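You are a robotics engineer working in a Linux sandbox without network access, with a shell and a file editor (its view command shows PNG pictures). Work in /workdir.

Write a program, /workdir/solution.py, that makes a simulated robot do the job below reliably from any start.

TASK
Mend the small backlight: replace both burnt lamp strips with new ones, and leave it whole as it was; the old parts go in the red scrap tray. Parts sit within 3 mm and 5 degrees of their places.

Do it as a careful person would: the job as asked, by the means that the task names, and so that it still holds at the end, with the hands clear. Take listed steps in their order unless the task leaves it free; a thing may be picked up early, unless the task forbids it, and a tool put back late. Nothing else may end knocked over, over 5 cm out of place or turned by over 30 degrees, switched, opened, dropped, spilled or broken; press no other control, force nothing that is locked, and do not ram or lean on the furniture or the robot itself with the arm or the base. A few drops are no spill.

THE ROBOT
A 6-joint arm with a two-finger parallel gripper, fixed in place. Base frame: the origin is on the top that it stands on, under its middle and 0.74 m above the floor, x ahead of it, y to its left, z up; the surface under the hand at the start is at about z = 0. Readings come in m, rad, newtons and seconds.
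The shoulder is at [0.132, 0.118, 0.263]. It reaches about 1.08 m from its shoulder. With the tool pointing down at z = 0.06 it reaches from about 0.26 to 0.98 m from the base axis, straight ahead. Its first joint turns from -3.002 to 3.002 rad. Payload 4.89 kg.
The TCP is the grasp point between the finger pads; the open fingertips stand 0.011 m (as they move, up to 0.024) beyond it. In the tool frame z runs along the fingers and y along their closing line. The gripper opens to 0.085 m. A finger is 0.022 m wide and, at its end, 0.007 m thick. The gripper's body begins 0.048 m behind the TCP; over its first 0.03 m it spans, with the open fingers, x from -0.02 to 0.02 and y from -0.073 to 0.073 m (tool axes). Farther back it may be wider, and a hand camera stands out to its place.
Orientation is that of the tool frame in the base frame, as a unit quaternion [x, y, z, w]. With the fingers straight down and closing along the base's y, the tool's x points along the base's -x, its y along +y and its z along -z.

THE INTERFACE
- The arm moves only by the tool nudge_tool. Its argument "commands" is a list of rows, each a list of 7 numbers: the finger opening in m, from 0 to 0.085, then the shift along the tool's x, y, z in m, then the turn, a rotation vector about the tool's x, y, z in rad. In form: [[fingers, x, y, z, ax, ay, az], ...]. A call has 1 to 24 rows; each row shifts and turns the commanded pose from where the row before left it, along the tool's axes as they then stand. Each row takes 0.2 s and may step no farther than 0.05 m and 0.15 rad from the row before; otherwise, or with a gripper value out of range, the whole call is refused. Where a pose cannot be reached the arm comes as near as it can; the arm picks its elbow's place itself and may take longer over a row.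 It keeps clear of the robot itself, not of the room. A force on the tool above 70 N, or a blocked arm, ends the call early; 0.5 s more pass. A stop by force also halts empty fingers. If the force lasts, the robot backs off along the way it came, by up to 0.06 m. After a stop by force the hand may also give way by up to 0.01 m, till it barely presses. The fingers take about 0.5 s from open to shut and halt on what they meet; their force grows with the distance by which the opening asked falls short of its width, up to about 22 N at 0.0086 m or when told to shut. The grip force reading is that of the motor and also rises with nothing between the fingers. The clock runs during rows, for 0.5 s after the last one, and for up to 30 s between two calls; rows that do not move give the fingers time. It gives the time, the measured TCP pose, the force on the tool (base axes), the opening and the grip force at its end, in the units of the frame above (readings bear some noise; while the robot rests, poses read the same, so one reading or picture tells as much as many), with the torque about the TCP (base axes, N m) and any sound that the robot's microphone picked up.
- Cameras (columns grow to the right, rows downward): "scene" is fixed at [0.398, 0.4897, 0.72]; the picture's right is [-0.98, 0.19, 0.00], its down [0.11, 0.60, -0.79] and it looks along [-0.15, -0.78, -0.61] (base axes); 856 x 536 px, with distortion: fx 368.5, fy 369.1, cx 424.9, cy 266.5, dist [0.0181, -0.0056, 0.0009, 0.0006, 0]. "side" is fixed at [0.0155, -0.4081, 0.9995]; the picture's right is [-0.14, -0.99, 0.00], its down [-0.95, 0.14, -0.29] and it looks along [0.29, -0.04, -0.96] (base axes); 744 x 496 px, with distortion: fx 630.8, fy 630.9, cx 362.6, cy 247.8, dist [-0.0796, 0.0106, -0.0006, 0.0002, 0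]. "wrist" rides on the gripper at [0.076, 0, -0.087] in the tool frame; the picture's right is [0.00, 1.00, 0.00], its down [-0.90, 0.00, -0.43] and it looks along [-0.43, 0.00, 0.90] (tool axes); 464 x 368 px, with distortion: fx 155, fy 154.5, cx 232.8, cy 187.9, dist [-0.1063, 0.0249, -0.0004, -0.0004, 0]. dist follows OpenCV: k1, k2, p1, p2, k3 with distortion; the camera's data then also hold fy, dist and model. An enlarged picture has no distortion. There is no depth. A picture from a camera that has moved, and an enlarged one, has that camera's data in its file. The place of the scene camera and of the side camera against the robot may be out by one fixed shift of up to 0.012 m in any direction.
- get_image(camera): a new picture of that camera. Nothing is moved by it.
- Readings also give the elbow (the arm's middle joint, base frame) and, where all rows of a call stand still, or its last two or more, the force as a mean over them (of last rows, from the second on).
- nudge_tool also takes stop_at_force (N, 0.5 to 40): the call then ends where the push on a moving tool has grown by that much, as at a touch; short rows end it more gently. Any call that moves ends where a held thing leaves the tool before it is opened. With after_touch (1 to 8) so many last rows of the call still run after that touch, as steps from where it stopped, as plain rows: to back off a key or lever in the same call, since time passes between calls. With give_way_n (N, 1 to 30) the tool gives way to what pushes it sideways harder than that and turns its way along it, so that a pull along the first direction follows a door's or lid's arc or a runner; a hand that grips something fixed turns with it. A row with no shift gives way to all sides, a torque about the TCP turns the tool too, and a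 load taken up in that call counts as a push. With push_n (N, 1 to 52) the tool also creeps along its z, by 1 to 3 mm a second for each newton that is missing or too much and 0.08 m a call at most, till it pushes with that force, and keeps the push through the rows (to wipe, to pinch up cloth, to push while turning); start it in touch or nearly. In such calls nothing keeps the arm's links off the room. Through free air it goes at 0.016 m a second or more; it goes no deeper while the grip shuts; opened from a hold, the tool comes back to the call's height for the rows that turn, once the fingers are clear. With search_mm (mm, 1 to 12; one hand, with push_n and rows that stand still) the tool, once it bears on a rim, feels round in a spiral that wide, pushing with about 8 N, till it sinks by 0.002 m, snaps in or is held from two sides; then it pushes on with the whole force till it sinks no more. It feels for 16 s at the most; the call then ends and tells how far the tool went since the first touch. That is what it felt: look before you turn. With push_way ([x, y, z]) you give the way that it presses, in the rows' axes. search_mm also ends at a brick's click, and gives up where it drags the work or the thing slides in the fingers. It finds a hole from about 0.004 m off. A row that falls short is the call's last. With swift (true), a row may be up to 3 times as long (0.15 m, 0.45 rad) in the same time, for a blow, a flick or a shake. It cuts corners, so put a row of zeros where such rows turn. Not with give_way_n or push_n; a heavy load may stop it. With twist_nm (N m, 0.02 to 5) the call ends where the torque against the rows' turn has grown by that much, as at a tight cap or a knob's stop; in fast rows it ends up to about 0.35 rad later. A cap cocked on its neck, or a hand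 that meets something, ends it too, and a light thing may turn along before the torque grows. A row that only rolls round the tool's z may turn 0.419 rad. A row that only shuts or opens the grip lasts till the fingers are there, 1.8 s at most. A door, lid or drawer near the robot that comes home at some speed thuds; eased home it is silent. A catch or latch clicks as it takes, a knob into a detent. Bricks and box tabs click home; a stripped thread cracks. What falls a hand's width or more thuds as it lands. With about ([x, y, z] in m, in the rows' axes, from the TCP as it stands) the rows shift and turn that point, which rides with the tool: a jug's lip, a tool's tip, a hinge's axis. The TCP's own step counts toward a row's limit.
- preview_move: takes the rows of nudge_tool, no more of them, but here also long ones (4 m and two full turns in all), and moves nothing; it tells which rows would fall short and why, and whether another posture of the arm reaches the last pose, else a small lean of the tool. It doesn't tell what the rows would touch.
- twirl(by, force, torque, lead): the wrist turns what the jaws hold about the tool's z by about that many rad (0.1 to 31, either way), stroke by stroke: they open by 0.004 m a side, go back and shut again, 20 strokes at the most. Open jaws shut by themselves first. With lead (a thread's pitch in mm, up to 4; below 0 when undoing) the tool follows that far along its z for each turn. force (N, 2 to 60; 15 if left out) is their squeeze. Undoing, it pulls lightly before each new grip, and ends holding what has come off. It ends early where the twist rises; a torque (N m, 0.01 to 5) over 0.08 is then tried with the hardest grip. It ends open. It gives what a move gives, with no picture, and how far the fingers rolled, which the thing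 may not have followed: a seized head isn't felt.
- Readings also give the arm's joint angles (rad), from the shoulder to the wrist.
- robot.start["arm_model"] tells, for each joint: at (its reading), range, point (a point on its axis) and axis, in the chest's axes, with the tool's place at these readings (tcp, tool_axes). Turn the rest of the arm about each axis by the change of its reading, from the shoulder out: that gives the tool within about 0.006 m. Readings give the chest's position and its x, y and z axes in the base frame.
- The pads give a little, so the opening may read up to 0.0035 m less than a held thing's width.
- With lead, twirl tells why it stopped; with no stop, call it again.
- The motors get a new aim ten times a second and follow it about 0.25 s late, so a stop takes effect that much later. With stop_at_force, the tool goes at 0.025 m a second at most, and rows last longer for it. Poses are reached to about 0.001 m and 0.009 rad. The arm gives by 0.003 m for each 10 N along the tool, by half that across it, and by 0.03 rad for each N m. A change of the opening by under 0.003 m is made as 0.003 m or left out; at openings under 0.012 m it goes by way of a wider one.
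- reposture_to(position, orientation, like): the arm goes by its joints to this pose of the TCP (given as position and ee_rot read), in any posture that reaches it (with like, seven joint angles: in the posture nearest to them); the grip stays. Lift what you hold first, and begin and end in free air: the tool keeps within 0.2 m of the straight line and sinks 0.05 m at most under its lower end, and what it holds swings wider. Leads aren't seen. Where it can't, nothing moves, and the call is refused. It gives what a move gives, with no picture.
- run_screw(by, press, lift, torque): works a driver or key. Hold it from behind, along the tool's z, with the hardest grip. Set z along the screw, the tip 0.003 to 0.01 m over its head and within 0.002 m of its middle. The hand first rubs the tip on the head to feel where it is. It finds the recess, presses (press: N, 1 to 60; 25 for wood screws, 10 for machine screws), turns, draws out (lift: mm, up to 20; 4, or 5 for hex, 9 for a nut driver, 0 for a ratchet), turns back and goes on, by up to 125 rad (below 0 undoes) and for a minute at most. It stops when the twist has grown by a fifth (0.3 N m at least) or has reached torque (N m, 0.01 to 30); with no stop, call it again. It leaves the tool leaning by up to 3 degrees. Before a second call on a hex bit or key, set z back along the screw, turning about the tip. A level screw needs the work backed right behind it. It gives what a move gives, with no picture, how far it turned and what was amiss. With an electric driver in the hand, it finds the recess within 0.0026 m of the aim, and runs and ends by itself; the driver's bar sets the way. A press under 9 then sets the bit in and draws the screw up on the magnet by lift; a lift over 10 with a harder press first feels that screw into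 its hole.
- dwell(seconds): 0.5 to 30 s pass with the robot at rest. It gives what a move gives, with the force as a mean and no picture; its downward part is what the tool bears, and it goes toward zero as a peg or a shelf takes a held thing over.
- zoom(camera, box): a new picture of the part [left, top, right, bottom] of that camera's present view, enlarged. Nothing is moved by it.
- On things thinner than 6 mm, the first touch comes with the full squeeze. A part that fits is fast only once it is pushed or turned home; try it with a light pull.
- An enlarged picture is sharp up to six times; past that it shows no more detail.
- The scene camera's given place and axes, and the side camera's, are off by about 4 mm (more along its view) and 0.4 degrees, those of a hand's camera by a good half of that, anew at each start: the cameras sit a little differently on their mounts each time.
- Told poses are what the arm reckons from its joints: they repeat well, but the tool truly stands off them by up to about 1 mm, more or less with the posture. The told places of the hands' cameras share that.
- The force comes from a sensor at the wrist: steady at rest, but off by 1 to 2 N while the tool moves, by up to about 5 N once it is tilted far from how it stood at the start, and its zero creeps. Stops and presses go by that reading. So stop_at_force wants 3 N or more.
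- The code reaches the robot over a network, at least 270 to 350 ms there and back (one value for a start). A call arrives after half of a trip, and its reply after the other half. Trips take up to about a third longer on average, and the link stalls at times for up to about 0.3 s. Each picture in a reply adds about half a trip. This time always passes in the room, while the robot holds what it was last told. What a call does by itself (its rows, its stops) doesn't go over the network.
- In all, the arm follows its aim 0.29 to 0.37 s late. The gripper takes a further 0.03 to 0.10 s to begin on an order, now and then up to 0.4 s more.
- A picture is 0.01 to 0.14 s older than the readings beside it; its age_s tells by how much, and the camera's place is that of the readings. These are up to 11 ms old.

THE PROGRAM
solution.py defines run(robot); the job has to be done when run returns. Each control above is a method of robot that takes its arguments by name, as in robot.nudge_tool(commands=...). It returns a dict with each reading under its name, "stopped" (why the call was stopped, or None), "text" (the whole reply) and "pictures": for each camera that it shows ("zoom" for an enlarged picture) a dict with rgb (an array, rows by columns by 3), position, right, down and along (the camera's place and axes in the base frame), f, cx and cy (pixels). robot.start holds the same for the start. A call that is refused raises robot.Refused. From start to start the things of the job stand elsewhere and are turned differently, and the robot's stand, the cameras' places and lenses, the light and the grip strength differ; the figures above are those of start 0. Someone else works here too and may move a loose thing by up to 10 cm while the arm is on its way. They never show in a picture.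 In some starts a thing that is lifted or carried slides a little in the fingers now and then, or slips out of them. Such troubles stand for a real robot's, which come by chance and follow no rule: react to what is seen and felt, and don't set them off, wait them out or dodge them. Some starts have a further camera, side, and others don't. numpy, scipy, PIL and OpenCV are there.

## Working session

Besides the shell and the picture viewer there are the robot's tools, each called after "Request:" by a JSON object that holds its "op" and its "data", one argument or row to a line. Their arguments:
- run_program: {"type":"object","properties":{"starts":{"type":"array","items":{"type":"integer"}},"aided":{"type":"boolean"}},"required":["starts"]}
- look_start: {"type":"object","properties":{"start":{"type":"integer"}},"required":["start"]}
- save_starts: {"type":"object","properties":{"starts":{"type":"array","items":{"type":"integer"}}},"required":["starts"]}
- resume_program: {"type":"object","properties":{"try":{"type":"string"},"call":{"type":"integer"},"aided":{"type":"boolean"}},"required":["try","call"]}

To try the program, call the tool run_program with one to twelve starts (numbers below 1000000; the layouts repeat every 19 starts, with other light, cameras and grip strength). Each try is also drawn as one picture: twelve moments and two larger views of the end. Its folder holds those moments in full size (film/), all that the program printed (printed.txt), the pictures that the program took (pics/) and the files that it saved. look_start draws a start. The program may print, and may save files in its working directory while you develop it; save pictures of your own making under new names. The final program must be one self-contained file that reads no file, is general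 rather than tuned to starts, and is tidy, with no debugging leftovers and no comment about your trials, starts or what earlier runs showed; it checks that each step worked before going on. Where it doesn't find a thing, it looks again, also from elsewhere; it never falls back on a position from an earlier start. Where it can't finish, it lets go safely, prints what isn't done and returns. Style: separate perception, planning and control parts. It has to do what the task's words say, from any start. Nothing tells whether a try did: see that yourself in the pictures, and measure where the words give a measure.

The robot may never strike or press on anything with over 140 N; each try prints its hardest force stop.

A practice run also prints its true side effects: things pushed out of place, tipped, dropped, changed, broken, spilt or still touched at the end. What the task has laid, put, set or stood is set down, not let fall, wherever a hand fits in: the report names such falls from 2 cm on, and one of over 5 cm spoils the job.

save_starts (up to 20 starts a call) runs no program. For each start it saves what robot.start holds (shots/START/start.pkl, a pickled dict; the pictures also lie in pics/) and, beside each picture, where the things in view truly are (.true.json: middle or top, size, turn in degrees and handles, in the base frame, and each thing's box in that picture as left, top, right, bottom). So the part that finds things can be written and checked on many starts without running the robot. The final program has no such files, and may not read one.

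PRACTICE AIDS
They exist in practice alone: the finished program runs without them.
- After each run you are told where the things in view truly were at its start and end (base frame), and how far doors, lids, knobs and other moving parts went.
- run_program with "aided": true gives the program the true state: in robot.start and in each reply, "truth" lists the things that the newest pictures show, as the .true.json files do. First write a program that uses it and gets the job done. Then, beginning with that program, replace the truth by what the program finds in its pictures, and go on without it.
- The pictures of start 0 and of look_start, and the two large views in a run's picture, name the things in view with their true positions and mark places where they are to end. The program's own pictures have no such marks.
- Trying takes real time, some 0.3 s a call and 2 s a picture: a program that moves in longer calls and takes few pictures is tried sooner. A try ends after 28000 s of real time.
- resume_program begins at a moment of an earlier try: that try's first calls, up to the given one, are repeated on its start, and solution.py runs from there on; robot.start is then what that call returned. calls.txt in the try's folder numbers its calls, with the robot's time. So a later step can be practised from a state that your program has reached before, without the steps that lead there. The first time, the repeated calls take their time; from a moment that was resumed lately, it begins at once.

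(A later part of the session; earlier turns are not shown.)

```bash
cd /workdir && cat src/c_see.py
```

```text
# ======================================================================
# Perception
# ======================================================================

COLOURS = {
    "white": lambda r, g, b: np.minimum(np.minimum(r, g), b),
    "dark": lambda r, g, b: -g,
    "black": lambda r, g, b: -(r + g) / 2,
    "yellow": lambda r, g, b: g - b,
    "blue": lambda r, g, b: b - (3 * r + g) / 4,
    "red": lambda r, g, b: r - (g + b) / 2,
    "green": lambda r, g, b: g - (3 * r + b) / 4,
    "shade": lambda r, g, b: (g + b) / 2,
}
EDGE_TRUST = 0.15


def levels(rgb):
    """Red, green and blue on a scale that the light's strength only shifts."""
    return np.moveaxis(np.log(np.asarray(rgb, np.float32) + 30), -1, 0)


class View:
    """One picture and the camera that took it; a hand's camera also knows what blocks its sight."""

    def __init__(self, picture):
        self.levels = levels(cv2.GaussianBlur(np.asarray(picture["rgb"], np.float32), (0, 0), 0.7))
        axes = np.column_stack([picture["right"], picture["down"], picture["along"]])
        self.frame = pose(picture["position"], Rotation.from_matrix(axes).as_matrix())
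        self.focal = np.array([picture["f"], picture.get("fy", picture["f"])])
        self.centre = np.array([picture["cx"], picture["cy"]])
        self.lens = np.asarray(picture.get("dist", np.zeros(5)))
        self.size = np.array(self.levels.shape[:0:-1])
        self.told, self.blinds, self.maps = self.frame, None, {}

    def project(self, points):
        """Pixels of points in the base frame; far outside for those out of sight."""
        local = carry(inverse(self.frame), points)
        flat = local[..., :2] / np.maximum(local[..., 2:], 1e-3)
        square = np.minimum((flat ** 2).sum(axis=-1, keepdims=True), 4.0)
        return flat * (1 + self.lens[0] * square + self.lens[1] * square ** 2) * self.focal + self.centre

    def at_height(self, point, height):
        """Where the line of sight through a point meets another height."""
        eye = self.frame[:3, 3]
        return eye + (point - eye) * (height - eye[2]) / (point[2] - eye[2])

    def sees(self, points, border=3):
        """Which points lie in the picture, clear of the robot's stand and of the hand, which also mirrors things."""
        pixels = self.project(points)
        seen = np.all((pixels > border) & (pixels < self.size - 1 - border), axis=-1)
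        seen[seen] = ROBOT_STAND.crossing(self.frame[:3, 3], points[seen]) > 1
        if self.blinds:
            seen[seen] = np.isinf(self.blinds.crossings(self.frame[:3, 3], points[seen]).min(axis=0))
        return seen

    def sample(self, colour, points):
        """How strongly the picture has a colour at points of the base frame."""
        if colour not in self.maps:
            self.maps[colour] = COLOURS[colour](*self.levels)
        pixels = self.project(points)
        return ndimage.map_coordinates(self.maps[colour], [pixels[..., 1], pixels[..., 0]], order=1, mode="nearest")


class Overhead:
    """A view redrawn as seen from straight above a square on a level plane."""

    def __init__(self, view, centre, reach, step):
        self.view, self.centre, self.step = view, centre, step
        self.count = int(reach / step)
        steps = np.arange(-self.count, self.count + 1) * step
        self.points = centre + lattice(steps, steps, [0])[:, :, 0]
        self.seen = view.sees(self.points)

    def layer(self, colour):
        return self.view.sample(colour, self.points)

    def turned(self, image, angle):
        """The image with its first axis along the given heading."""
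        matrix = cv2.getRotationMatrix2D((self.count, self.count), -angle / DEG, 1)
        return cv2.warpAffine(image.astype(np.float32), matrix, image.shape[:2])

    def frame_at(self, cell, angle):
        """The pose of a cell in an image that was turned by the angle."""
        return pose(self.centre) @ spin(Z, angle) @ pose(np.r_[np.asarray(cell) - self.count, 0] * self.step)


def match_looks(looks, view, centre, reach, angles, step):
    """Score and pose of the best match for a fixture's rough looks within reach of a point."""
    colours, weights = ("dark", "red", "yellow"), np.float32([1, 1.5, 1.5])
    low, high = looks[0][0].corners.min(axis=0), looks[0][0].corners.max(axis=0)
    spots = lattice(*[np.arange(low[i], high[i], step) for i in (0, 1)], [0])[:, :, 0]
    rgb = np.zeros(spots.shape)
    for solid, shade in looks:
        rgb[solid.top(spots) > 0] = shade
    pattern = cv2.GaussianBlur(np.dstack([COLOURS[c](*levels(rgb)) for c in colours]) * weights, (0, 0), 0.9)
    above = Overhead(view, np.r_[centre[:2], 18 * MM], reach + np.linalg.norm(high - low) / 2, step)
    if not above.seen.any():
        return 0.0, None
    image = np.dstack([above.layer(c) for c in colours]) * weights
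    image = cv2.GaussianBlur((image - image[above.seen].mean(axis=0)) * above.seen[..., None], (0, 0), 0.7)
    image += np.random.default_rng(0).normal(0, 0.03, image.shape)
    best = (0.0, None)
    for angle in angles:
        scores = cv2.matchTemplate(above.turned(image, angle), pattern, cv2.TM_CCOEFF_NORMED)
        cell = np.unravel_index(scores.argmax(), scores.shape)
        if best[0] < scores[cell] < 1:
            best = (scores[cell], above.frame_at(cell, angle) @ pose([-low[0], -low[1], -18 * MM]))
    return best


@dataclass
class Edges:
    """Where a picture shows a shape's outline, against where it was expected."""
    points: np.ndarray
    normals: np.ndarray
    lengths: np.ndarray
    owner: np.ndarray
    offsets: np.ndarray
    strength: np.ndarray
    pixel: np.ndarray

    def weights(self, reach):
        noise = np.hypot(0.5 * self.pixel, 0.1 * MM)
        return (np.clip(self.strength / 0.08 - 0.4, 0, 1) * self.lengths / (4 * MM) / noise ** 2
                / (1 + (self.offsets / np.maximum(0.3 * reach, noise)) ** 2) ** 2)

    def matched(self):
        return (self.strength > 0.04) & (np.abs(self.offsets) < np.maximum(1.4 * self.pixel, 0.6 * MM))


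def find_edges(shape, frame, view, reach):
    """Search across the expected outline for the step in colour that belongs to it."""
    eye = carry(inverse(frame), view.frame[:3, 3])
    points, normals, lengths, owner, colours = shape.outline(eye, lambda local: view.sees(carry(frame, local)))
    pixel = carry(inverse(view.frame) @ frame, points)[:, 2] / view.focal[0]
    stride = np.maximum(0.6 * pixel, reach / 12)
    steps = np.arange(-14, 15)
    lines = carry(frame, points[:, None] + (stride[:, None] * steps)[..., None] * normals[:, None])
    values = np.zeros(lines.shape[:2])
    for colour in set(colours):
        values[colours == colour] = view.sample(colour, lines[colours == colour])
    drop = (values[:, :-4] + values[:, 1:-3] - values[:, 3:-1] - values[:, 4:]) / 2
    drop[colours == "shade"] = np.abs(drop[colours == "shade"]) * (reach < 2.5 * MM)
    spread = np.maximum(0.6 * reach, 1.5 * pixel) / stride
    peak = np.zeros(drop.shape, bool)
    peak[:, 1:-1] = (drop[:, 1:-1] >= drop[:, :-2]) & (drop[:, 1:-1] > drop[:, 2:])
    merit = np.where(peak, np.sqrt(np.maximum(drop, 0)), 0) * np.exp(-0.5 * (steps[2:-2] / spread[:, None]) ** 2)
    rows, best = np.arange(len(points)), np.clip(merit.argmax(axis=1), 1, drop.shape[1] - 2)
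    before, top, after = (drop[rows, best + i] for i in (-1, 0, 1))
    fraction = np.clip(0.5 * (after - before) / np.maximum(2 * top - before - after, 1e-6), -0.5, 0.5)
    return Edges(points, normals, lengths, owner, (steps[2:-2][best] + fraction) * stride,
                 np.where(merit[rows, best] > 0.005, top, 0), pixel)


def levers(points, normals):
    """How a small shift and turn of a frame moves its points along their normals."""
    return np.hstack([normals, np.cross(points, normals)])


def doubt(shifts, turns, axes=np.eye(3)):
    """The weight of a guess that may be out by these shifts (mm) and turns (degrees) along the axes."""
    both = np.kron(np.eye(2), axes[:3, :3])
    return both @ np.diag(1 / np.square(np.r_[np.multiply(shifts, MM), np.multiply(turns, DEG)])) @ both.T


def fit_shape(shape, guess, views, prior, reaches=(4, 3, 2, 1.5, 1, 0.7, 0.7)):
    """The pose near a guess at which a shape's outline meets the pictures' edges.

    reaches are the search widths of the rounds, in mm.
    """
    frame = guess
    for reach in np.array(reaches) * MM:
        normal, right = prior.copy(), -prior @ departure(guess, frame)
        for view in views:
            edges = find_edges(shape, frame, view, reach)
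            rows = levers(edges.points, edges.normals)
            weighted = rows.T * edges.weights(reach) * EDGE_TRUST
            normal += weighted @ rows
            right += weighted @ edges.offsets
        frame = nudged(frame, np.linalg.solve(normal, right))
    return frame


def likeness(shape, frame, views):
    """From 0 to 1: how much of the outline the pictures bear out, small marks counting as much as long edges."""
    whole, matched = np.zeros((2, len(shape.solids)))
    for edges in (find_edges(shape, frame, view, 0.7 * MM) for view in views):
        np.add.at(whole, edges.owner, edges.lengths)
        np.add.at(matched, edges.owner, edges.lengths * edges.matched())
    weights = np.sqrt(np.minimum(whole, 30 * MM * len(views)))
    return weights @ (matched / np.maximum(whole, 1e-9)) / (weights.sum() + np.sqrt(0.2 * MM))


def best_fit(shape, guesses, views, prior, reaches=(7, 5, 3, 2)):
    """Likeness and pose of the guess that fits best."""
    rough = [fit_shape(shape, guess, views, prior, reaches) for guess in guesses]
    rough.sort(key=lambda frame: -likeness(shape, frame, views))
    fine = [fit_shape(shape, frame, views, prior, (2, 1.5, 1, 0.7, 0.7)) for frame in rough[:6]]
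    return max(((likeness(shape, frame, views), frame) for frame in fine), key=lambda pair: pair[0])


def calibrate(shape, guess, views):
    """The backlight's pose, and how far the hand's camera sits from its told place.

    Each view is first fitted by itself, so that none of them can hold the others at a wrong place.
    """
    frame, slip = guess, np.zeros(6)
    prior = linalg.block_diag(doubt((50, 50, 0.4), (0.1, 0.1, 5)), doubt((3, 3, 3), (0.3, 0.3, 0.3)))
    alone = doubt((8, 8, 4), (0.5, 0.5, 1))
    fits = [fit_shape(shape, guess, [view], alone, (9, 7, 7, 5, 4, 3, 2, 1.5, 1)) for view in views]
    for reach in np.array([1, 2, 1.5, 1, 0.7, 0.7]) * MM:
        normal, right = prior.copy(), -prior @ np.r_[departure(guess, frame), slip]
        for view, fit in zip(views, fits):
            edges, seen = find_edges(shape, fit, view, reach), inverse(view.frame) @ fit
            rows = np.hstack([levers(edges.points, edges.normals),
                              -levers(carry(seen, edges.points), edges.normals @ seen[:3, :3].T)])
            weighted = rows.T * edges.weights(reach) * EDGE_TRUST / 5
            normal += weighted @ rows
            right += weighted @ (edges.offsets + rows[:, :6] @ departure(frame, fit))
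        change = np.linalg.solve(normal, right)
        frame, slip = nudged(frame, change[:6]), slip + change[6:]
        fits = [frame] * len(views)
        for view in views:
            view.frame = nudged(view.told, slip)
    return frame, slip


def scorch(seat, view):
    """How much browner and darker than the backlight's floor the strip in a seat looks."""
    connector = carry(seat, lattice([-5, 0, 5], [-4, 0, 4], [12]).reshape(-1, 3) * MM)
    floor = carry(seat, lattice([-40, 40], [-35, -25, 25, 35], [-9]).reshape(-1, 3) * MM)
    return np.median(view.sample("white", floor)) - np.median(view.sample("white", connector))


def bar_spots(above, cue):
    """Poses of strip-like bars in an overhead image, the clearest first."""
    layer, length = above.layer(cue), round(186 * MM / above.step)
    angles, scores = np.arange(0, 180, 3) * DEG, []
    for angle in angles:
        image = ndimage.uniform_filter(above.turned(layer, angle), (3, 1))
        ridge = np.zeros(image.shape, np.float32)
        for core, beside in ((3, 4), (7, 7)):
            flanks = np.maximum(np.roll(image, beside, axis=1), np.roll(image, -beside, axis=1))
            ridge = np.maximum(ridge, ndimage.uniform_filter(image, (1, core)) - flanks)
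        ridge = np.sqrt(ridge) * (above.turned(ndimage.minimum_filter(above.seen, 5), angle) > 0.9)
        scores.append(ndimage.uniform_filter(ridge, (length, 3)))
    spots = []
    for angle, score in zip(angles, scores):
        peaks = (score == ndimage.maximum_filter(score, (41, 9))) & (score > 0.25)
        spots += [(score[tuple(cell)], above.frame_at(cell, angle)) for cell in np.argwhere(peaks)]
    kept = []
    for _, spot in sorted(spots, key=lambda pair: -pair[0]):
        if not any(same_bar(spot, other) for other in kept):
            kept.append(spot)
    return kept


def same_bar(first, second):
    along, across, _ = carry(inverse(second), first[:3, 3])
    return abs(along) < 0.1 and abs(across) < 0.012 and abs(first[:3, 0] @ second[:3, 0]) > np.cos(14 * DEG)


def blob_spots(above, cue):
    """Poses of peg-sized patches of a colour in an overhead image, the nearest first."""
    layer = above.layer(cue)
    labels, count = ndimage.label((layer > np.median(layer[above.seen]) + 0.3) & above.seen)
    patches = [above.points[labels == index + 1] for index in range(count)]
    middles = [patch.mean(axis=0) for patch in patches if 50 < len(patch) * (above.step / MM) ** 2 < 900]
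    return [pose(middle) for middle in sorted(middles, key=lambda middle: np.linalg.norm(middle - above.centre))]


def sightings(kind, view, centre, reach):
    """Where a picture may show things of a kind, taken to lie at the centre's height."""
    above = Overhead(view, centre, reach, 2 * MM)
    if not above.seen.any():
        return []
    return (blob_spots if kind is PEG else bar_spots)(above, kind.cue)


def attitudes(kind, view, spot):
    """The ways that a thing might lie or stand where a picture shows it."""
    if kind is PEG:
        ways = [np.eye(4)] + [spin(Z, angle) @ spin(Y, 90 * DEG) for angle in np.arange(0, 360, 30) * DEG]
        ways = [way @ offset(z=-7) for way in ways]
    else:
        ways = [spin(Z, flip) @ offset(along) @ spin(X, roll) for flip in (0, np.pi) for along in (-5, 5)
                for roll in np.arange(0, 360, 45) * DEG]
    return [pose(view.at_height(spot[:3, 3], height * MM), spot[:3, :3]) @ way
            for height in (10, 21, 33) for way in ways]
```

```bash
cd /workdir && cat src/d_plan.py
```

```text
# ======================================================================
# Planning
# ======================================================================

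TRAVEL_HEIGHT = 57 * MM
TRAVEL_GAP = 11 * MM
PAD_GAP = 1.0 * MM
FREE_RADIUS = 0.38


class Thing:
    """A thing in the room; its place is given in the frame of whatever holds it."""

    def __init__(self, kind, place, holder=None):
        self.kind, self.place, self.holder = kind, place, holder
        self.lost = False

    @property
    def frame(self):
        return self.holder.frame @ self.place if self.holder else self.place

    @property
    def marks(self):
        return carry(self.frame, self.kind.shape.corners)

    def put(self, frame, holder=None):
        self.holder, self.place = holder, inverse(holder.frame) @ frame if holder else frame


@dataclass(eq=False)
class Target:
    """Where a thing should go: places in a fixture's frame, and how it gets in there.

    depth is how far it goes in; slack is how much of that it may slide by itself, where the fingers cannot follow.
    """
    fixture: Thing
    places: list
    costs: list = None
    depth: float = 0.0
    slack: float = 0.0
    snaps: bool = False


def resting(shape, frame, floor_mm):
    """The frame raised or lowered till the shape stands on a floor."""
    return shifted(frame, Z * (floor_mm * MM - carry(frame, shape.corners)[:, 2].min()))


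class Terrain:
    """The heights of everything on the table, as a map in the job board's frame."""
    LOW, HIGH, STEP = np.array([-0.9, -0.7]), np.array([0.7, 0.45]), 1.25 * MM

    def __init__(self, board):
        self.to_map = inverse(board)
        self.heights = np.zeros(np.ceil((self.HIGH - self.LOW) / self.STEP).astype(int), np.float32)

    def cells(self, points):
        cells = ((points[:, :2] - self.LOW) / self.STEP).round().astype(int)
        return np.clip(cells, 0, np.array(self.heights.shape) - 1)

    def plus(self, solids):
        """A copy with further bodies on it, each made a cell wider all round."""
        grown = copy.copy(self)
        grown.heights = self.heights.copy()
        for solid in (solid.placed(self.to_map) for solid in solids):
            cells = self.cells(solid.corners)
            low, high = np.maximum(cells.min(axis=0) - 1, 0), np.minimum(cells.max(axis=0) + 2, self.heights.shape)
            spots = lattice(*[self.LOW[i] + np.arange(low[i], high[i]) * self.STEP for i in (0, 1)], [0])[:, :, 0]
            patch = grown.heights[low[0]:high[0], low[1]:high[1]]
            patch[:] = np.maximum(patch, ndimage.maximum_filter(solid.top(spots), 3))
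        return grown

    def clearance(self, points):
        """The least height of the points over what lies under them."""
        local = carry(self.to_map, points)
        return (local[:, 2] - self.heights[tuple(self.cells(local).T)]).min()


class Scene:
    """What the robot knows of the job board and the things on it."""

    def __init__(self, board):
        self.pan, self.parts = Thing(PAN, board), []
        self.settle()

    def settle(self):
        """Lay the rest of the job board out round the backlight."""
        self.board = board = levelled(self.pan.frame)
        self.tray, self.block = Thing(TRAY, board @ TRAY_PLACE), Thing(BLOCK, board @ BLOCK_PLACE)
        furniture = [solid.placed(board) for solid in [JOB_BOARD] + RAILS + LEAFLET_AND_WALLS]
        self.ground = Terrain(board).plus(furniture + [ROBOT_STAND])

    def add(self, kind, place, holder=None):
        self.parts.append(Thing(kind, place, holder))
        return self.parts[-1]

    def terrain(self, without=None):
        things = [self.pan, self.tray, self.block] + [part for part in self.parts if part is not without]
        return self.ground.plus([solid for thing in things for solid in thing.kind.shape.placed(thing.frame)])

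    def assembly(self, fixture):
        """A fixture's shape with all that is plugged into it."""
        held = [solid for part in self.parts if part.holder is fixture for solid in part.kind.shape.placed(part.place)]
        return Shape(fixture.kind.shape.solids + held)

    def socket(self, slot):
        return Target(self.pan, [STRIP_SEATS[slot]], depth=PIN_LENGTH, snaps=True)

    def peg_hole(self, slot):
        return Target(self.pan, [PEG_SEATS[slot] @ twin for twin in PEG.twins], depth=PIN_LENGTH, snaps=True)

    @staticmethod
    def peg_stand(fixture, holes):
        return Target(fixture, [hole @ twin for hole in holes for twin in PEG.twins], depth=PIN_LENGTH, slack=4.5 * MM)

    def parking(self):
        return self.peg_stand(self.block, BLOCK_HOLES)

    def scrap(self):
        """Lanes in the tray, staggered so that one strip's connector leaves the fingers room at the next."""
        lanes = [(side * x, side * y, cost) for side in (1, -1)
                 for x, y, cost in ((18, 13, 0), (18, -13, 0.3), (23, 13, 0.6), (23, -13, 0.9), (10, 13, 1), (0, -13, 2))]
        ways = list(itertools.product(lanes, (-90, 90), (0, -45, 45, -90, 90, 180)))
        places = [resting(BURNT_STRIP.shape, offset(x, y) @ spin(Z, yaw * DEG) @ spin(X, roll * DEG), TRAY_FLOOR)
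                  for (x, y, _), yaw, roll in ways]
        return Target(self.tray, places, [cost + abs(roll) / 45 for (_, _, cost), _, roll in ways])

    def in_tray(self, part):
        corners = np.abs(carry(inverse(self.tray.frame), part.marks))
        return bool(np.all(corners.max(axis=0) < np.array([55, 120, 40]) * MM))

    def bench(self, kind):
        """Places between the backlight's strips for laying a part down and taking it afresh.

        A strip's cost goes by how it ends up when let go at a roll: upright, aslant, on its side or on its head.
        """
        if kind is PEG:
            ways = [(offset(y=35) @ spin(Z, yaw * DEG) @ spin(Y, 90 * DEG), 0) for yaw in range(0, 360, 30)]
        else:
            rolls = {0: 0, 8: 0.7, 15: 1.5, 57: 10, 90: 20, 105: 21, 120: 23, 180: 40}
            ways = [(spin(Z, yaw * DEG) @ spin(X, side * roll * DEG), cost)
                    for yaw in (-90, 90) for roll, cost in rolls.items() for side in (1, -1)]
        places = [(resting(kind.shape, offset(x) @ way, PAN_FLOOR + 1), cost) for x in (0, 100, -100) for way, cost in ways]
        return Target(self.pan, *map(list, zip(*places)))

    def stops(self, kind):
        """Where a part may be left for a while, the best first."""
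        stands = [self.parking(), self.peg_stand(self.pan, PEG_SEATS)] if kind is PEG else []
        return stands + [self.bench(kind)]


class Kinematics:
    """The arm's joints, for foreseeing its posture along a way."""

    def __init__(self, start):
        model = start["arm_model"]
        chest = pose(start["chest position"], np.array(start["chest axes"]).T)
        self.used = [i for i, axis in enumerate(model["axis"]) if any(axis)]
        self.rest = np.array(model["at"])[self.used]
        self.limits = np.array(model["range"])[self.used] + [0.04, -0.04]
        self.points = carry(chest, np.array(model["point"])[self.used])
        self.axes = unit(np.array(model["axis"])[self.used] @ chest[:3, :3].T)
        self.tool = chest @ pose(model["tcp"], Rotation.from_matrix(np.array(model["tool_axes"]).T).as_matrix())
        self.pivot = self.points[0] * [1, 1, 0]

    def forward(self, joints):
        """The tool's pose, and a point and the direction of each joint's axis."""
        frame, points, axes = np.eye(4), [], []
        for point, axis, angle in zip(self.points, self.axes, joints - self.rest):
            points.append(carry(frame, point))
            axes.append(frame[:3, :3] @ axis)
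            rotation = turn(axis * angle)
            frame = frame @ pose(point - rotation @ point, rotation)
        return frame @ self.tool, np.array(points), np.array(axes)

    def solve(self, goal, joints):
        """Joints near the given ones, within their limits, that put the tool at the goal; or None."""
        for _ in range(30):
            tool, points, axes = self.forward(joints)
            error = np.r_[goal[:3, 3] - tool[:3, 3], cv2.Rodrigues(goal[:3, :3] @ tool[:3, :3].T)[0].ravel()]
            if np.abs(error).max() < 3e-4:
                return joints if np.all((self.limits[:, 0] < joints) & (joints < self.limits[:, 1])) else None
            jacobian = np.vstack([np.cross(axes, tool[:3, 3] - points).T, axes.T])
            step = np.linalg.solve(jacobian.T @ jacobian + 1e-5 * np.eye(len(joints)), jacobian.T @ error)
            joints = joints + step * min(1.0, 0.4 / np.abs(step).max())
        return None

    def underside(self, joints):
        """Points round the forearm and the wrist."""
        points = self.forward(joints)[1][2:]
        centres = np.linspace(points[:-1], points[1:], 4).reshape(-1, 1, 3)
        around = unit(lattice([-1, 0, 1], [-1, 0, 1], [-1, 0]).reshape(-1, 3))
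        return (centres + 0.068 * around).reshape(-1, 3)


def straight(start, goal, step=0.025, turn_step=0.12):
    """Poses along a straight line, the start left out."""
    distance, angle = gap(start, goal)
    count = max(1, int(np.ceil(distance / step)), int(np.ceil(angle / turn_step)))
    change = departure(start, goal)
    return [nudged(start, change * t) for t in np.arange(1, count + 1) / count]


def sweep(start, goal, pivot, extra_turn, step=0.03, turn_step=0.125):
    """Poses on an arc round a pivot, or on a line without one; the hand may roll the long way round."""
    lean = swing(start[:3, 2], goal[:3, 2])
    rest = (turn(lean) @ start[:3, :3]).T @ goal[:3, :3]
    roll = np.arctan2(rest[1, 0], rest[0, 0]) + extra_turn
    centre = start[:3, 3] if pivot is None else pivot
    ends = np.array([start[:3, 3], goal[:3, 3]]) - centre
    radius, bearing = np.hypot(ends[:, 0], ends[:, 1]), np.arctan2(ends[:, 1], ends[:, 0])
    round_by = 0.0 if pivot is None else wrapped(bearing[1] - bearing[0])
    length = np.linalg.norm([radius.max() * round_by, radius[1] - radius[0], ends[1, 2] - ends[0, 2]])
    count = max(1, int(np.ceil(length / step)), int(np.ceil(np.hypot(roll, np.linalg.norm(lean)) / turn_step)))
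    return [pose(centre + heading(bearing[1] - (1 - t) * round_by) * np.interp(t, [0, 1], radius)
                 + Z * np.interp(t, [0, 1], ends[:, 2]),
                 turn(t * lean) @ start[:3, :3] @ turn(t * roll * Z))
            for t in np.arange(1, count + 1) / count]


def way_out(tool):
    """The most upright direction in which the pads slide off what is between them."""
    return unit(Z - tool[2, 1] * tool[:3, 1])


def hand_points(opening, load=None):
    """Points over the hand and what it holds, in the tool's frame."""
    points = [finger_shape(round(opening / MM)).skin, PALM.skin]
    return np.vstack(points + ([carry(load.place, load.kind.shape.skin)] if load else []))


def turn_angles(tools, reference):
    """The angle by which each of many poses is turned against one."""
    trace = np.einsum("...ij,ij->...", tools[..., :3, :3], reference[:3, :3])
    return np.arccos(np.clip((trace - 1) / 2, -1, 1))


class Choices:
    """Tool poses with their costs; those that turn out not to work are struck off."""

    def __init__(self, tools, costs):
        self.tools, self.costs, self.passed = tools, costs, set()

    def passes(self, index, test, widely=False):
        """Test one pose; if it fails widely, the poses much like it go with it."""
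        if (index, widely) in self.passed or test(index, self.tools[index]):
            self.passed.add((index, widely))
            return True
        if widely:
            near = np.linalg.norm(self.tools[..., :3, 3] - self.tools[index][:3, 3], axis=-1) < 0.015
            self.costs[near & (turn_angles(self.tools, self.tools[index]) < 10 * DEG)] = np.inf
        self.costs[index] = np.inf
        return False


class Planner:
    """Chooses grips, places, viewpoints and ways; it asks the arm what it can reach but never moves it."""

    def __init__(self, scene, arm):
        self.scene, self.arm = scene, arm

    def strain(self, tools):
        """How awkward each of many tool poses is; inf for those out of the question."""
        wrist = tools[..., :3, 3] - WRIST_LENGTH * tools[..., :3, 2] - self.arm.kinematics.pivot
        radius, lean = np.hypot(wrist[..., 0], wrist[..., 1]), np.arccos(np.clip(-tools[..., 2, 2], -1, 1))
        towards_leaflet = tools[..., :3, 0] @ self.scene.board[:3, 1]
        cost = (lean / (30 * DEG)) ** 2 + (np.maximum(0.34 - radius, 0) / 0.04) ** 2 + 0.3 * (1 + towards_leaflet)
        return np.where((lean < 67 * DEG) & (radius > 0.27), cost, np.inf)

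    def grip_strain(self, tools):
        slant = np.abs(tools[..., 2, 1])
        return np.where(slant < 0.55, self.strain(tools) + (slant / 0.3) ** 2, np.inf)

    @staticmethod
    def shortfall(tool, body, terrain):
        """How much higher the tool would have to be for travelling."""
        points = carry(tool, body)
        return max(0.0, TRAVEL_GAP - terrain.clearance(points), TRAVEL_HEIGHT - points[:, 2].min())

    def hover(self, tool, body, terrain, direction=Z):
        """The pose from which the tool comes down to its work."""
        return shifted(tool, direction * max(self.shortfall(tool, body, terrain) / direction[2], 20 * MM))

    def radial(self, tool):
        return (tool[:3, 3] - self.arm.kinematics.pivot) * [1, 1, 0]

    def outside(self, tool):
        """The pose moved away from the robot's base till the hand has room to turn."""
        radial = self.radial(tool)
        return shifted(tool, unit(radial) * max(FREE_RADIUS - np.linalg.norm(radial), 0))

    def way(self, goal, body, terrain, beyond=()):
        """The shortest clear way to a pose from which the arm can also go on to those beyond; or None."""
        start, ways = self.arm.frame, []
        first, last = (shifted(end, Z * self.shortfall(end, body, terrain)) for end in (start, goal))
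        out, back = self.outside(first), self.outside(last)
        for extra_turn in (0, -2 * np.pi, 2 * np.pi):
            round_base = straight(first, out) + sweep(out, back, self.arm.kinematics.pivot, extra_turn) + straight(back, last)
            for middle in ([first] + sweep(first, last, None, extra_turn), [first] + round_base):
                lift = max(self.shortfall(tool, body[::3], terrain) for tool in middle)
                middle = [shifted(tool, Z * lift) for tool in middle]
                rise, fall = (straight(a, b) + [b] if gap(a, b)[0] > 4 * MM else [b]
                              for a, b in ((start, middle[0]), (middle[-1], goal)))
                if lift < 0.25:
                    ways.append(rise + middle[1:] + fall)
        for way in sorted(ways, key=len):
            if self.arm_clear([*way, *beyond], terrain) and self.arm.can_follow(way, beyond):
                return way
        return None

    def arm_clear(self, way, terrain):
        joints = self.arm.joints
        for tool in way:
            joints = self.arm.kinematics.solve(tool, joints)
            if joints is None or terrain.clearance(self.arm.kinematics.underside(joints)) < 0:
                return False
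        return True

    def way_down(self, tool, body, terrain, direction=Z, margin=0.0):
        """The way to the hover pose over a work pose, if the arm gets there, deeper and a margin nearer its base."""
        hover, deeper = self.hover(tool, body, terrain, direction), shifted(tool, -4 * MM * direction)
        inward = -margin * unit(self.radial(tool))
        return self.way(hover, body, terrain, [deeper, shifted(deeper, inward), shifted(hover, inward)])

    @staticmethod
    def hand_fits(tool, grip, terrain, least):
        return all(terrain.clearance(carry(tool, hand_points(opening))) > least for opening in (grip.opening, grip.width))

    @staticmethod
    def load_fits(kind, frame, target, terrain):
        return terrain.clearance(carry(frame, kind.shape.skin)) + target.depth > -1.5 * MM

    def destinations(self, kind, target, holds, terrain):
        """Choices of the tool's pose at a target, one row for each place and a column for each hold."""
        frames = target.fixture.frame @ np.array(target.places)
        costs = np.where([self.load_fits(kind, frame, target, terrain) for frame in frames], target.costs or 0.0, np.inf)
        tools = frames[:, None] @ holds
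        return Choices(tools, self.grip_strain(tools) + costs[:, None])

    def transfer(self, thing, target, gap_needed, margin):
        """The grip and the tool's pose with which a thing is best taken for a target; or None."""
        terrain = self.scene.terrain(without=thing)
        grips = [grip for grip in thing.kind.grips if grip.firm or not target.snaps]
        holds, grip_costs = np.array([grip.tool for grip in grips]), np.array([grip.cost for grip in grips])
        takes = (thing.frame @ np.array(thing.kind.twins))[:, None] @ holds
        ends = [Choices(takes, self.grip_strain(takes)), self.destinations(thing.kind, target, holds, terrain)]

        def fits(index, tool, slack):
            return self.hand_fits(tool, grips[index[1]], terrain, gap_needed - slack)

        def reached(index, tool):
            grip = grips[index[1]]
            body = hand_points(grip.opening, Thing(thing.kind, inverse(grip.tool)))
            return self.way_down(tool, body, terrain, margin=margin) is not None

        while True:
            totals = grip_costs + sum(end.costs.min(axis=0) for end in ends)
            column = totals.argmin()
            if np.isinf(totals[column]):
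                return None
            best = [(end, (end.costs[:, column].argmin(), column)) for end in ends]
            if (all(end.passes(index, functools.partial(fits, slack=slack))
                    for (end, index), slack in zip(best, (0, target.slack)))
                    and all(end.passes(index, reached, widely=True) for end, index in best)):
                return grips[column], takes[best[0][1]]

    def turning_place(self, kind, bench, onward):
        """The bench narrowed down to one place from which a part can be taken to one of the onward targets."""
        for place in bench.places:
            stand_in = Thing(kind, place, bench.fixture)
            if any(self.transfer(stand_in, target, PAD_GAP, 15 * MM) for target in onward):
                return Target(bench.fixture, [place])
        return bench

    def placement(self, thing, grip, target, gap_needed, margin):
        """For a thing in the hand: its best place at a target and the way to over there; or None."""
        terrain, body = self.scene.terrain(without=thing), hand_points(grip.width, thing)
        choices = self.destinations(thing.kind, target, inverse(thing.place)[None], terrain)
        costs = (choices.costs + 0.25 * turn_angles(choices.tools, self.arm.frame))[:, 0]
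        for index in np.argsort(costs)[:np.isfinite(costs).sum()]:
            tool = choices.tools[index, 0]
            fits = self.hand_fits(tool, grip, terrain, gap_needed - target.slack)
            way = fits and self.way_down(tool, body, terrain, margin=margin)
            if way:
                return target.places[index], way
        return None

    def viewpoint(self, marks, eye, mount, facing=None):
        """The way to a pose that has the hand's camera at the eye and the marks in sight; or None."""
        leans = [np.zeros(3)] + [lean * heading(bearing) for lean in np.array([15, 30, 45]) * DEG
                                 for bearing in np.arange(8) * 45 * DEG]
        rotations = np.array([turn(lean) @ frame_from(eye, heading(yaw), -Z)[:3, :3]
                              for lean in leans for yaw in np.arange(24) * 15 * DEG])
        tools = np.array([pose(eye - rotation @ mount[:3, 3], rotation) for rotation in rotations])
        rays = (marks - eye) @ rotations
        ahead = np.arctan2(-rays[..., 0], rays[..., 2])
        aside = np.arctan2(np.abs(rays[..., 1]), np.hypot(rays[..., 0], rays[..., 2]))
        hidden = ((ahead < -21 * DEG) | (ahead > 30 * DEG) | (aside > 48 * DEG)).mean(axis=1)
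        turning = 0.3 * turn_angles(tools, self.arm.frame) if facing is None else 3 * turn_angles(tools, facing) ** 2
        choices = Choices(tools, np.where(hidden < 0.6, self.strain(tools) + 8 * hidden + turning, np.inf))
        terrain, body, ways = self.scene.terrain(), hand_points(FULLY_OPEN), []

        def reached(_, tool):
            ways.append(self.way(tool, body, terrain))
            return ways[-1] is not None

        for _ in range(60):
            index = choices.costs.argmin()
            if (np.isfinite(choices.costs[index])
                    and choices.passes(index, lambda _, tool: self.shortfall(tool, body, terrain) == 0)
                    and choices.passes(index, reached, widely=True)):
                return ways[-1]
        return None
```

```bash
cd /workdir && cat src/e_control.py
```

```text
# ======================================================================
# Control
# ======================================================================

MOST_ROWS = 24
HIGH_UP = 0.36
LIKE_ENOUGH = 0.48
VERY_LIKE = 0.75
TOUCH_FORCE = 6
GUIDE_FORCE = 10
PLUG_FORCE = 22
PRESS_FORCE = 32
PULL_FORCE = 38

ON_TABLE = doubt((5, 5, 0.7), (0.1, 0.1, 2))
ANYHOW = doubt((10, 10, 10), (25, 8, 5))
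END_FOR_END = spin(Z, np.pi)
SLIDES = [offset(x, 0, z + 18) @ spin(Y, angle * DEG) @ offset(z=-18)
          for x in (0, -7, 7) for z in (0, 7) for angle in (0, -12, 12, -25, 25)]


class Arm:
    """Moves the tool and keeps the latest readings."""

    def __init__(self, robot):
        self.robot, self.kinematics = robot, Kinematics(robot.start)
        self.opening, self.heard = FULLY_OPEN, ""
        self.read(robot.start)
        self.aim = self.frame

    def read(self, reply):
        self.frame = pose(reply["position"], Rotation.from_quat(reply["ee_rot"]).as_matrix())
        self.joints = np.array(reply["joint angles"])[self.kinematics.used]
        self.width = reply["width"]
        self.heard += str(reply.get("heard", ""))

    def rows(self, start, way):
        return [[float(self.opening), *departure(a, b).tolist()] for a, b in zip([start] + way, way)]

    def can_follow(self, way, beyond):
        chosen = np.unique(np.linspace(0, len(way) - 1, MOST_ROWS - len(beyond)).round().astype(int))
        try:
            reply = self.robot.preview_move(commands=self.rows(self.frame, [*(way[i] for i in chosen), *beyond]))
        except self.robot.Refused:
            return False
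        return "every row is in reach" in reply["text"]

    def follow(self, way, force=None):
        """Go on from the last aim, stopping at a force if one is given; returns why it stopped, or None."""
        options = {"stop_at_force": force} if force else {}
        for first in range(0, len(way), MOST_ROWS):
            part = way[first:first + MOST_ROWS]
            reply = self.robot.nudge_tool(commands=self.rows(self.aim, part), **options)
            self.read(reply)
            self.aim = self.frame if reply["stopped"] else part[-1]
            if reply["stopped"]:
                return reply["stopped"]
        return None

    def move(self, way, force=None):
        """Go through free air and make sure of arriving."""
        self.aim = self.frame
        stopped = self.follow(way, force)
        distance, angle = gap(self.frame, way[-1])
        if stopped or distance > 10 * MM or angle > 3 * DEG:
            raise Trouble(f"the arm did not arrive ({stopped or 'it fell short'})")

    def move_to(self, goal, force=None, step=0.02):
        self.move(straight(self.frame, goal, step) + [goal], force)

    def creep_to(self, goal, force):
        """Go on from the last aim in short rows, so that a touch is gentle."""
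        return self.follow(straight(self.aim, goal, 1.5 * MM) + [goal] * 2, force)

    def ease_off(self):
        """Stop pressing down."""
        self.follow([shifted(self.aim, Z * (self.frame[2, 3] - self.aim[2, 3]))])

    def set_fingers(self, opening):
        self.opening = opening
        self.follow([self.aim])

    def holds(self, grip):
        return self.opening == 0 and -2.2 * MM < self.width - grip.width < 2.2 * MM

    def snapped(self):
        """Whether the last thing heard was a part going home."""
        return self.heard.rfind("snap") > self.heard.rfind("pop")


class Camera:
    """Takes enlarged pictures with the hand's camera."""

    def __init__(self, robot, arm):
        self.robot, self.arm = robot, arm
        self.lens = View(robot.start["pictures"]["wrist"])
        self.mount, self.slip = inverse(arm.frame) @ self.lens.frame, np.zeros(6)

    def fingers(self):
        """The fingers where they are, with a little to spare between them."""
        return finger_shape(max(round(self.arm.width / MM) - 3, 0)).placed(self.arm.frame)

    def zoom(self, marks):
        """A view that takes in the given points, as far as the camera sees them."""
        self.lens.frame = nudged(self.arm.frame @ self.mount, self.slip)
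        pixels = self.lens.project(marks)
        low = np.clip(pixels.min(axis=0) - 5, 0, self.lens.size - 40)
        high = np.clip(pixels.max(axis=0) + 5, low + 30, self.lens.size)
        reply = self.robot.zoom(camera="wrist", box=[int(edge) for edge in (*low, *high)])
        view = View(reply["pictures"]["zoom"])
        view.frame, view.blinds = nudged(view.told, self.slip), Shape(self.fingers())
        return view


class Lookout:
    """Takes the camera to where it can see things, and brings the scene up to date."""

    def __init__(self, camera, planner):
        self.camera, self.planner, self.arm, self.scene = camera, planner, planner.arm, planner.scene

    def look_from(self, marks, side_mm, facing=None):
        """Put the camera by the marks, at an offset along the job board's axes."""
        eye = marks.mean(axis=0) + self.scene.board[:3, :3] @ side_mm * MM
        way = self.planner.viewpoint(marks, eye, self.camera.mount, facing)
        if way is None:
            raise Trouble("there is no way to a viewpoint")
        self.arm.opening = FULLY_OPEN
        self.arm.move(way + way[-1:])

    def overview(self, looks, guess, reach, turn_by):
        """Score and pose of a fixture's rough looks, seen from high up."""
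        marks = carry(guess, looks[0][0].corners)
        self.look_from(marks, (0, -30, 440))
        view = self.camera.zoom(np.vstack([marks + step for step in ring(np.zeros(3), reach)]))
        angles = yaw_of(guess) + np.arange(-turn_by, turn_by + 1) * DEG
        return (*match_looks(looks, view, guess[:3, 3], reach, angles, 3 * MM), view)

    def calibrate(self):
        """Measure the backlight with the hand turned in several ways; returns the likeness."""
        pan, views = self.scene.pan, []
        for yaw, lean, side in ((-80, 0, (-20, -30, 190)), (0, 20, (0, -110, 250)), (80, 0, (20, -30, 190))):
            facing = pan.frame @ spin(X, lean * DEG) @ spin(Z, yaw * DEG) @ frame_from(np.zeros(3), -Y, -Z)
            spots = [(pan.frame @ seat @ offset(25))[:3, 3] for seat in STRIP_SEATS[1:3]]
            self.look_from(np.vstack([ring(spot, 0.03) for spot in spots]), side, facing)
            views += [self.camera.zoom(ring(spot, 0.075)) for spot in spots]
        shape = self.scene.assembly(pan)
        frame, self.camera.slip = calibrate(shape, pan.frame, views)
        pan.put(frame)
        return likeness(shape, frame, views)

    def close_views(self, part, fixture, spot):
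        """A wide and a tight view of a part and of a spot on a fixture."""
        around = ring(spot, 0.125 if fixture is self.scene.tray else 0.065)
        return [self.camera.zoom(np.vstack([part.marks, around])),
                self.camera.zoom(np.vstack([ring(point, 0.022) for point in (part.frame[:3, 3], spot)]))]

    def refit_fixture(self, fixture, views):
        score, frame = best_fit(self.scene.assembly(fixture), [levelled(fixture.frame)], views, ON_TABLE)
        fixture.lost = score < LIKE_ENOUGH
        if fixture.lost:
            raise Trouble(f"the {fixture.kind.name} is not where it was")
        fixture.put(frame)

    def refit_part(self, part, views, prior, others=()):
        """A part's pose in the views; other guesses are tried if it is not clearly where it was expected."""
        shape, views = part.kind.shape, views[-1:] if part.kind is PEG else views
        score, frame = best_fit(shape, [part.frame], views, prior, (5, 4, 3, 2))
        if score < VERY_LIKE and others:
            other_score, other_frame = best_fit(shape, others, views, prior / 10, (5, 4, 3, 2))
            if other_score > score + 0.1:
                score, frame = other_score, other_frame
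        part.lost = score < LIKE_ENOUGH
        if part.lost:
            raise Trouble(f"a {part.kind.name} is not where it was expected")
        hole_at_other_end = part.kind is NEW_STRIP and likeness(shape, frame @ END_FOR_END, views) > score + 0.04
        return frame @ END_FOR_END if hole_at_other_end else frame

    def check_resting(self, part):
        """From the present pose, measure a part that is not in the hand; returns its pose."""
        views = self.close_views(part, part.holder, part.frame[:3, 3])
        if part.holder:
            self.refit_fixture(part.holder, views)
        turns = (0.4, 0.4, 0.1) if part.kind is PEG and part.holder else (8, 2, 3)
        return self.refit_part(part, views, doubt((2, 2, 2), turns))

    def check_held(self, part, fixture, spot):
        """Measure how a part sits in the fingers and where the fixture under it is."""
        views = self.close_views(part, fixture, spot)
        prior = doubt((1, 1.5, 2), (0.3, 1, 0.1) if part.kind is PEG else (1, 3, 1), inverse(part.place))
        slid = [self.arm.frame @ slide @ part.place for slide in SLIDES]
        part.put(self.refit_part(part, views, prior, slid), self.arm)
        for view in views:
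            view.blinds = Shape(self.camera.fingers() + part.kind.shape.placed(part.frame))
        self.refit_fixture(fixture, views)

    def check_seat(self, part, seat, home):
        """Make sure that a part sits in its holder as it should; one that is not home yet may stand a little proud."""
        found = self.check_resting(part)
        distance, angle = gap(part.holder.frame @ seat, found)
        if distance > (2.5 * MM if home else 4 * MM) or angle > (5 * DEG if home else 10 * DEG):
            part.put(found)
            raise Trouble(f"a {part.kind.name} does not sit right")

    def revisit(self, part):
        """Go and see whether a part is still where it was left; what is not there is marked as lost."""
        try:
            self.look_from(part.marks, (0, -40, 190))
            part.put(self.check_resting(part), part.holder)
        except Trouble:
            return False
        return True

    def find_fixture(self, fixture):
        """Find a fixture again that is no longer where it was."""
        score, frame, _ = self.overview(fixture.kind.looks, levelled(fixture.frame), 0.13, 35)
        if score < 0.5:
            raise Trouble(f"the {fixture.kind.name} cannot be found")
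        fixture.put(frame)
        self.look_from(fixture.marks, (0, -40, 250))
        self.refit_fixture(fixture, [self.camera.zoom(fixture.marks)])

    def is_known(self, kind, view, spot):
        for part in self.scene.parts:
            if part.kind is kind and not part.lost:
                seen = pose(view.at_height(carry(part.frame, (0, 0, 5 * MM)), spot[2, 3]), part.frame[:3, :3])
                if gap(seen, spot)[0] < 10 * MM if kind is PEG else same_bar(spot, seen):
                    return True
        return False

    def search(self, kind, centre, reach):
        """Yields the poses of parts of a kind round a point that the scene does not have."""
        centre = np.r_[centre[:2], 20 * MM]
        for side in ((80, -20), (-80, -20), (0, -100), (0, 40)):
            try:
                self.look_from(ring(centre, 0.6 * reach), (*side, 270))
            except Trouble:
                continue
            wide, hopes = self.camera.zoom(ring(centre, reach)), []
            for spot in [spot for spot in sightings(kind, wide, centre, reach) if not self.is_known(kind, wide, spot)][:4]:
                close = self.camera.zoom(carry(spot, kind.shape.corners * 1.15))
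                score, frame = best_fit(kind.shape, attitudes(kind, close, spot), [close], ANYHOW)
                if score > 0.8 * LIKE_ENOUGH:
                    hopes.append((score, frame, close))
            for _, frame, close in sorted(hopes, key=lambda hope: -hope[0]):
                spot = frame_from(carry(frame, (0, 0, 7 * MM * (kind is PEG))), heading(yaw_of(frame)), Z)
                if not self.is_known(kind, close, spot):
                    score, frame = self.second_look(kind, frame, spot, close)
                    if score > 1.15 * LIKE_ENOUGH:
                        yield frame

    def second_look(self, kind, frame, spot, first):
        """Likeness and pose of a part from a first view and one from either side of it."""
        across = self.scene.board[:3, :3].T @ spot[:3, 1]
        marks, views = carry(frame, kind.shape.corners * 1.15), [first]
        for side in (across, -across):
            for aside, height in ((95, 180), (45, 220)):
                try:
                    self.look_from(marks, aside * side + height * Z)
                except Trouble:
                    continue
                views.append(self.camera.zoom(marks))
                break
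        return best_fit(kind.shape, [frame] + attitudes(kind, first, spot), views, ANYHOW)

    def find_part(self, part):
        """Find a part again that has been moved or has slipped."""
        for reach in (0.17, 0.3):
            for frame in self.search(part.kind, part.frame[:3, 3], reach):
                part.put(frame)
                part.lost = False
                return
        raise Trouble(f"a {part.kind.name} cannot be found")


class Handler:
    """Takes parts and leaves them at their targets."""

    def __init__(self, lookout):
        self.lookout, self.planner, self.arm, self.scene = lookout, lookout.planner, lookout.arm, lookout.scene
        self.part, self.grip = None, None

    def rise(self, load=None, force=None):
        """Draw the hand up to where it is free to travel."""
        body = hand_points(self.grip.width if load else self.arm.opening, load)
        direction = Z if load else way_out(self.arm.frame)
        terrain = self.scene.terrain(without=load)
        self.arm.move_to(self.planner.hover(self.arm.frame, body, terrain, direction), force, step=0.01)

    def take(self, part, grip, tool):
        arm, terrain = self.arm, self.scene.terrain()
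        way = self.planner.way_down(tool, hand_points(max(grip.opening, arm.width)), terrain, way_out(tool))
        if way is None:
            raise Trouble(f"there is no way to a {part.kind.name}")
        arm.opening = grip.opening
        arm.move(way + way[-1:])
        expected, found = part.frame, self.lookout.check_resting(part)
        part.put(found, part.holder)
        distance, angle = gap(expected, found)
        if distance > 6 * MM or angle > 8 * DEG:
            raise Trouble(f"a {part.kind.name} has been moved")
        tool = found @ inverse(expected) @ tool
        part.lost = True
        arm.move_to(shifted(tool, 10 * MM * way_out(tool)), TOUCH_FORCE)
        arm.move_to(tool, TOUCH_FORCE, step=3 * MM)
        arm.set_fingers(0)
        if not arm.holds(grip):
            raise Trouble(f"the fingers missed a {part.kind.name}")
        along_pads = departure(arm.frame, tool)[:3] * [1, 0, 1]
        part.holder, part.place = arm, shifted(inverse(tool) @ found, along_pads)
        self.part, self.grip, part.lost = part, grip, False
        self.rise(part, PULL_FORCE)
        self.check_hold()

    def check_hold(self):
        if not self.arm.holds(self.grip):
            raise Trouble(f"a {self.part.kind.name} has slipped from the fingers")

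    def line_up(self, target):
        """Bring the held part over a place of the target; returns the place and the tool's pose there."""
        for _ in range(4):
            plan = first_of(self.planner.placement(self.part, self.grip, target, gap_needed, margin)
                            for gap_needed, margin in ((0, 8 * MM), (0, 0), (-3 * MM, 0)))
            if plan is None:
                break
            place, way = plan
            planned = target.fixture.frame @ place @ inverse(self.part.place)
            self.arm.move(way + way[-1:])
            self.check_hold()
            self.lookout.check_held(self.part, target.fixture, (target.fixture.frame @ place)[:3, 3])
            tool = target.fixture.frame @ place @ inverse(self.part.place)
            distance, angle = gap(planned, tool)
            fits = self.planner.hand_fits(tool, self.grip, self.scene.terrain(without=self.part), -target.slack)
            if distance < (5 * MM if fits else 2 * MM) and angle < 4 * DEG:
                return place, tool
        raise Trouble(f"a {self.part.kind.name} cannot be brought to the {target.fixture.kind.name} as it is held")

    def lower(self, target, tool):
        """Lower the held part into its place, gently enough not to shift it in the fingers; tells if it got there."""
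        arm = self.arm
        for height in (5 * MM, 2 * MM) if target.depth else (4 * MM,):
            arm.move_to(shifted(tool, Z * (target.depth + height)), TOUCH_FORCE)
        arm.heard = ""
        arm.creep_to(shifted(tool, -4 * MM * Z), GUIDE_FORCE if target.depth else TOUCH_FORCE)
        self.check_hold()
        fingers_land = -self.scene.terrain(without=self.part).clearance(carry(tool, hand_points(self.grip.width)))
        arrived = arm.frame[2, 3] - tool[2, 3] < (PIN_LENGTH + np.clip(fingers_land, 0, target.slack)) / 2
        if arrived and target.snaps and not arm.snapped():
            arm.creep_to(shifted(tool, -8 * MM * Z), PLUG_FORCE)
        arm.ease_off()
        return arrived

    def press_home(self, part):
        """Press on a part from above with the shut fingers: their lowest edge, or on a peg's point the flat of one."""
        arm = self.arm
        arm.set_fingers(0)
        corners = carry(arm.frame, finger_shape(0).corners)
        tip = (carry(arm.frame, (0, 3.5 * MM, PAD_TIP)) if part.kind is PEG
               else corners[corners[:, 2] < corners[:, 2].min() + 1.5 * MM].mean(axis=0))
        touch = shifted(arm.frame, carry(part.frame, part.kind.shape.corners[:, 2].max() * Z) - tip)
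        arm.move_to(shifted(touch, 4 * MM * Z), TOUCH_FORCE)
        arm.creep_to(shifted(touch, -12 * MM * Z), PRESS_FORCE)
        arm.ease_off()
        self.rise()
        arm.set_fingers(self.grip.opening)

    def leave(self, target):
        """Put the held part at a target, let go and see that it stays there."""
        part = self.part
        for x, y in ((0, 0), (0, 0), (1, 0), (-1, 0), (0, 1), (0, -1)):
            place, tool = self.line_up(target)
            if self.lower(target, shifted(tool, np.array([x, y, 0]) * MM)):
                break
            self.rise(part, PULL_FORCE)
        else:
            raise Trouble(f"a {part.kind.name} does not go into the {target.fixture.kind.name}")
        self.release()
        part.put(target.fixture.frame @ place, target.fixture if target.depth else None)
        self.rise()
        if not target.depth:
            part.put(self.lookout.check_resting(part), None if part.kind is PEG else target.fixture)
            return
        self.lookout.check_seat(part, place, home=self.arm.snapped())
        if target.snaps and not self.arm.snapped():
            self.press_home(part)
            self.lookout.check_seat(part, place, home=True)
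            if not self.arm.snapped():
                raise Trouble(f"a {part.kind.name} does not snap in")

    def release(self):
        self.arm.set_fingers(max(self.arm.width + 8 * MM, self.grip.opening))
        self.part.put(self.part.frame)
        self.part = None

    def set_aside(self):
        """Set the held part down in a safe place, or else gently where the hand is."""
        part = self.part
        for target in self.scene.stops(part.kind):
            try:
                return self.leave(target)
            except Trouble:
                if not (self.part and self.arm.holds(self.grip)):
                    return None
        terrain = self.scene.terrain(without=part)
        drop = terrain.clearance(carry(self.arm.frame, hand_points(self.grip.width, part)))
        self.arm.creep_to(shifted(self.arm.frame, -Z * drop), TOUCH_FORCE)
        return None

    def get_clear(self):
        """After trouble: end with empty fingers, clear of everything."""
        if self.part and self.arm.holds(self.grip):
            self.set_aside()
        if self.part:
            self.part.lost = True
            self.release()
        elif self.arm.opening == 0:
            self.arm.set_fingers(min(max(self.arm.width + 8 * MM, 22 * MM), FULLY_OPEN))
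        self.rise()
```

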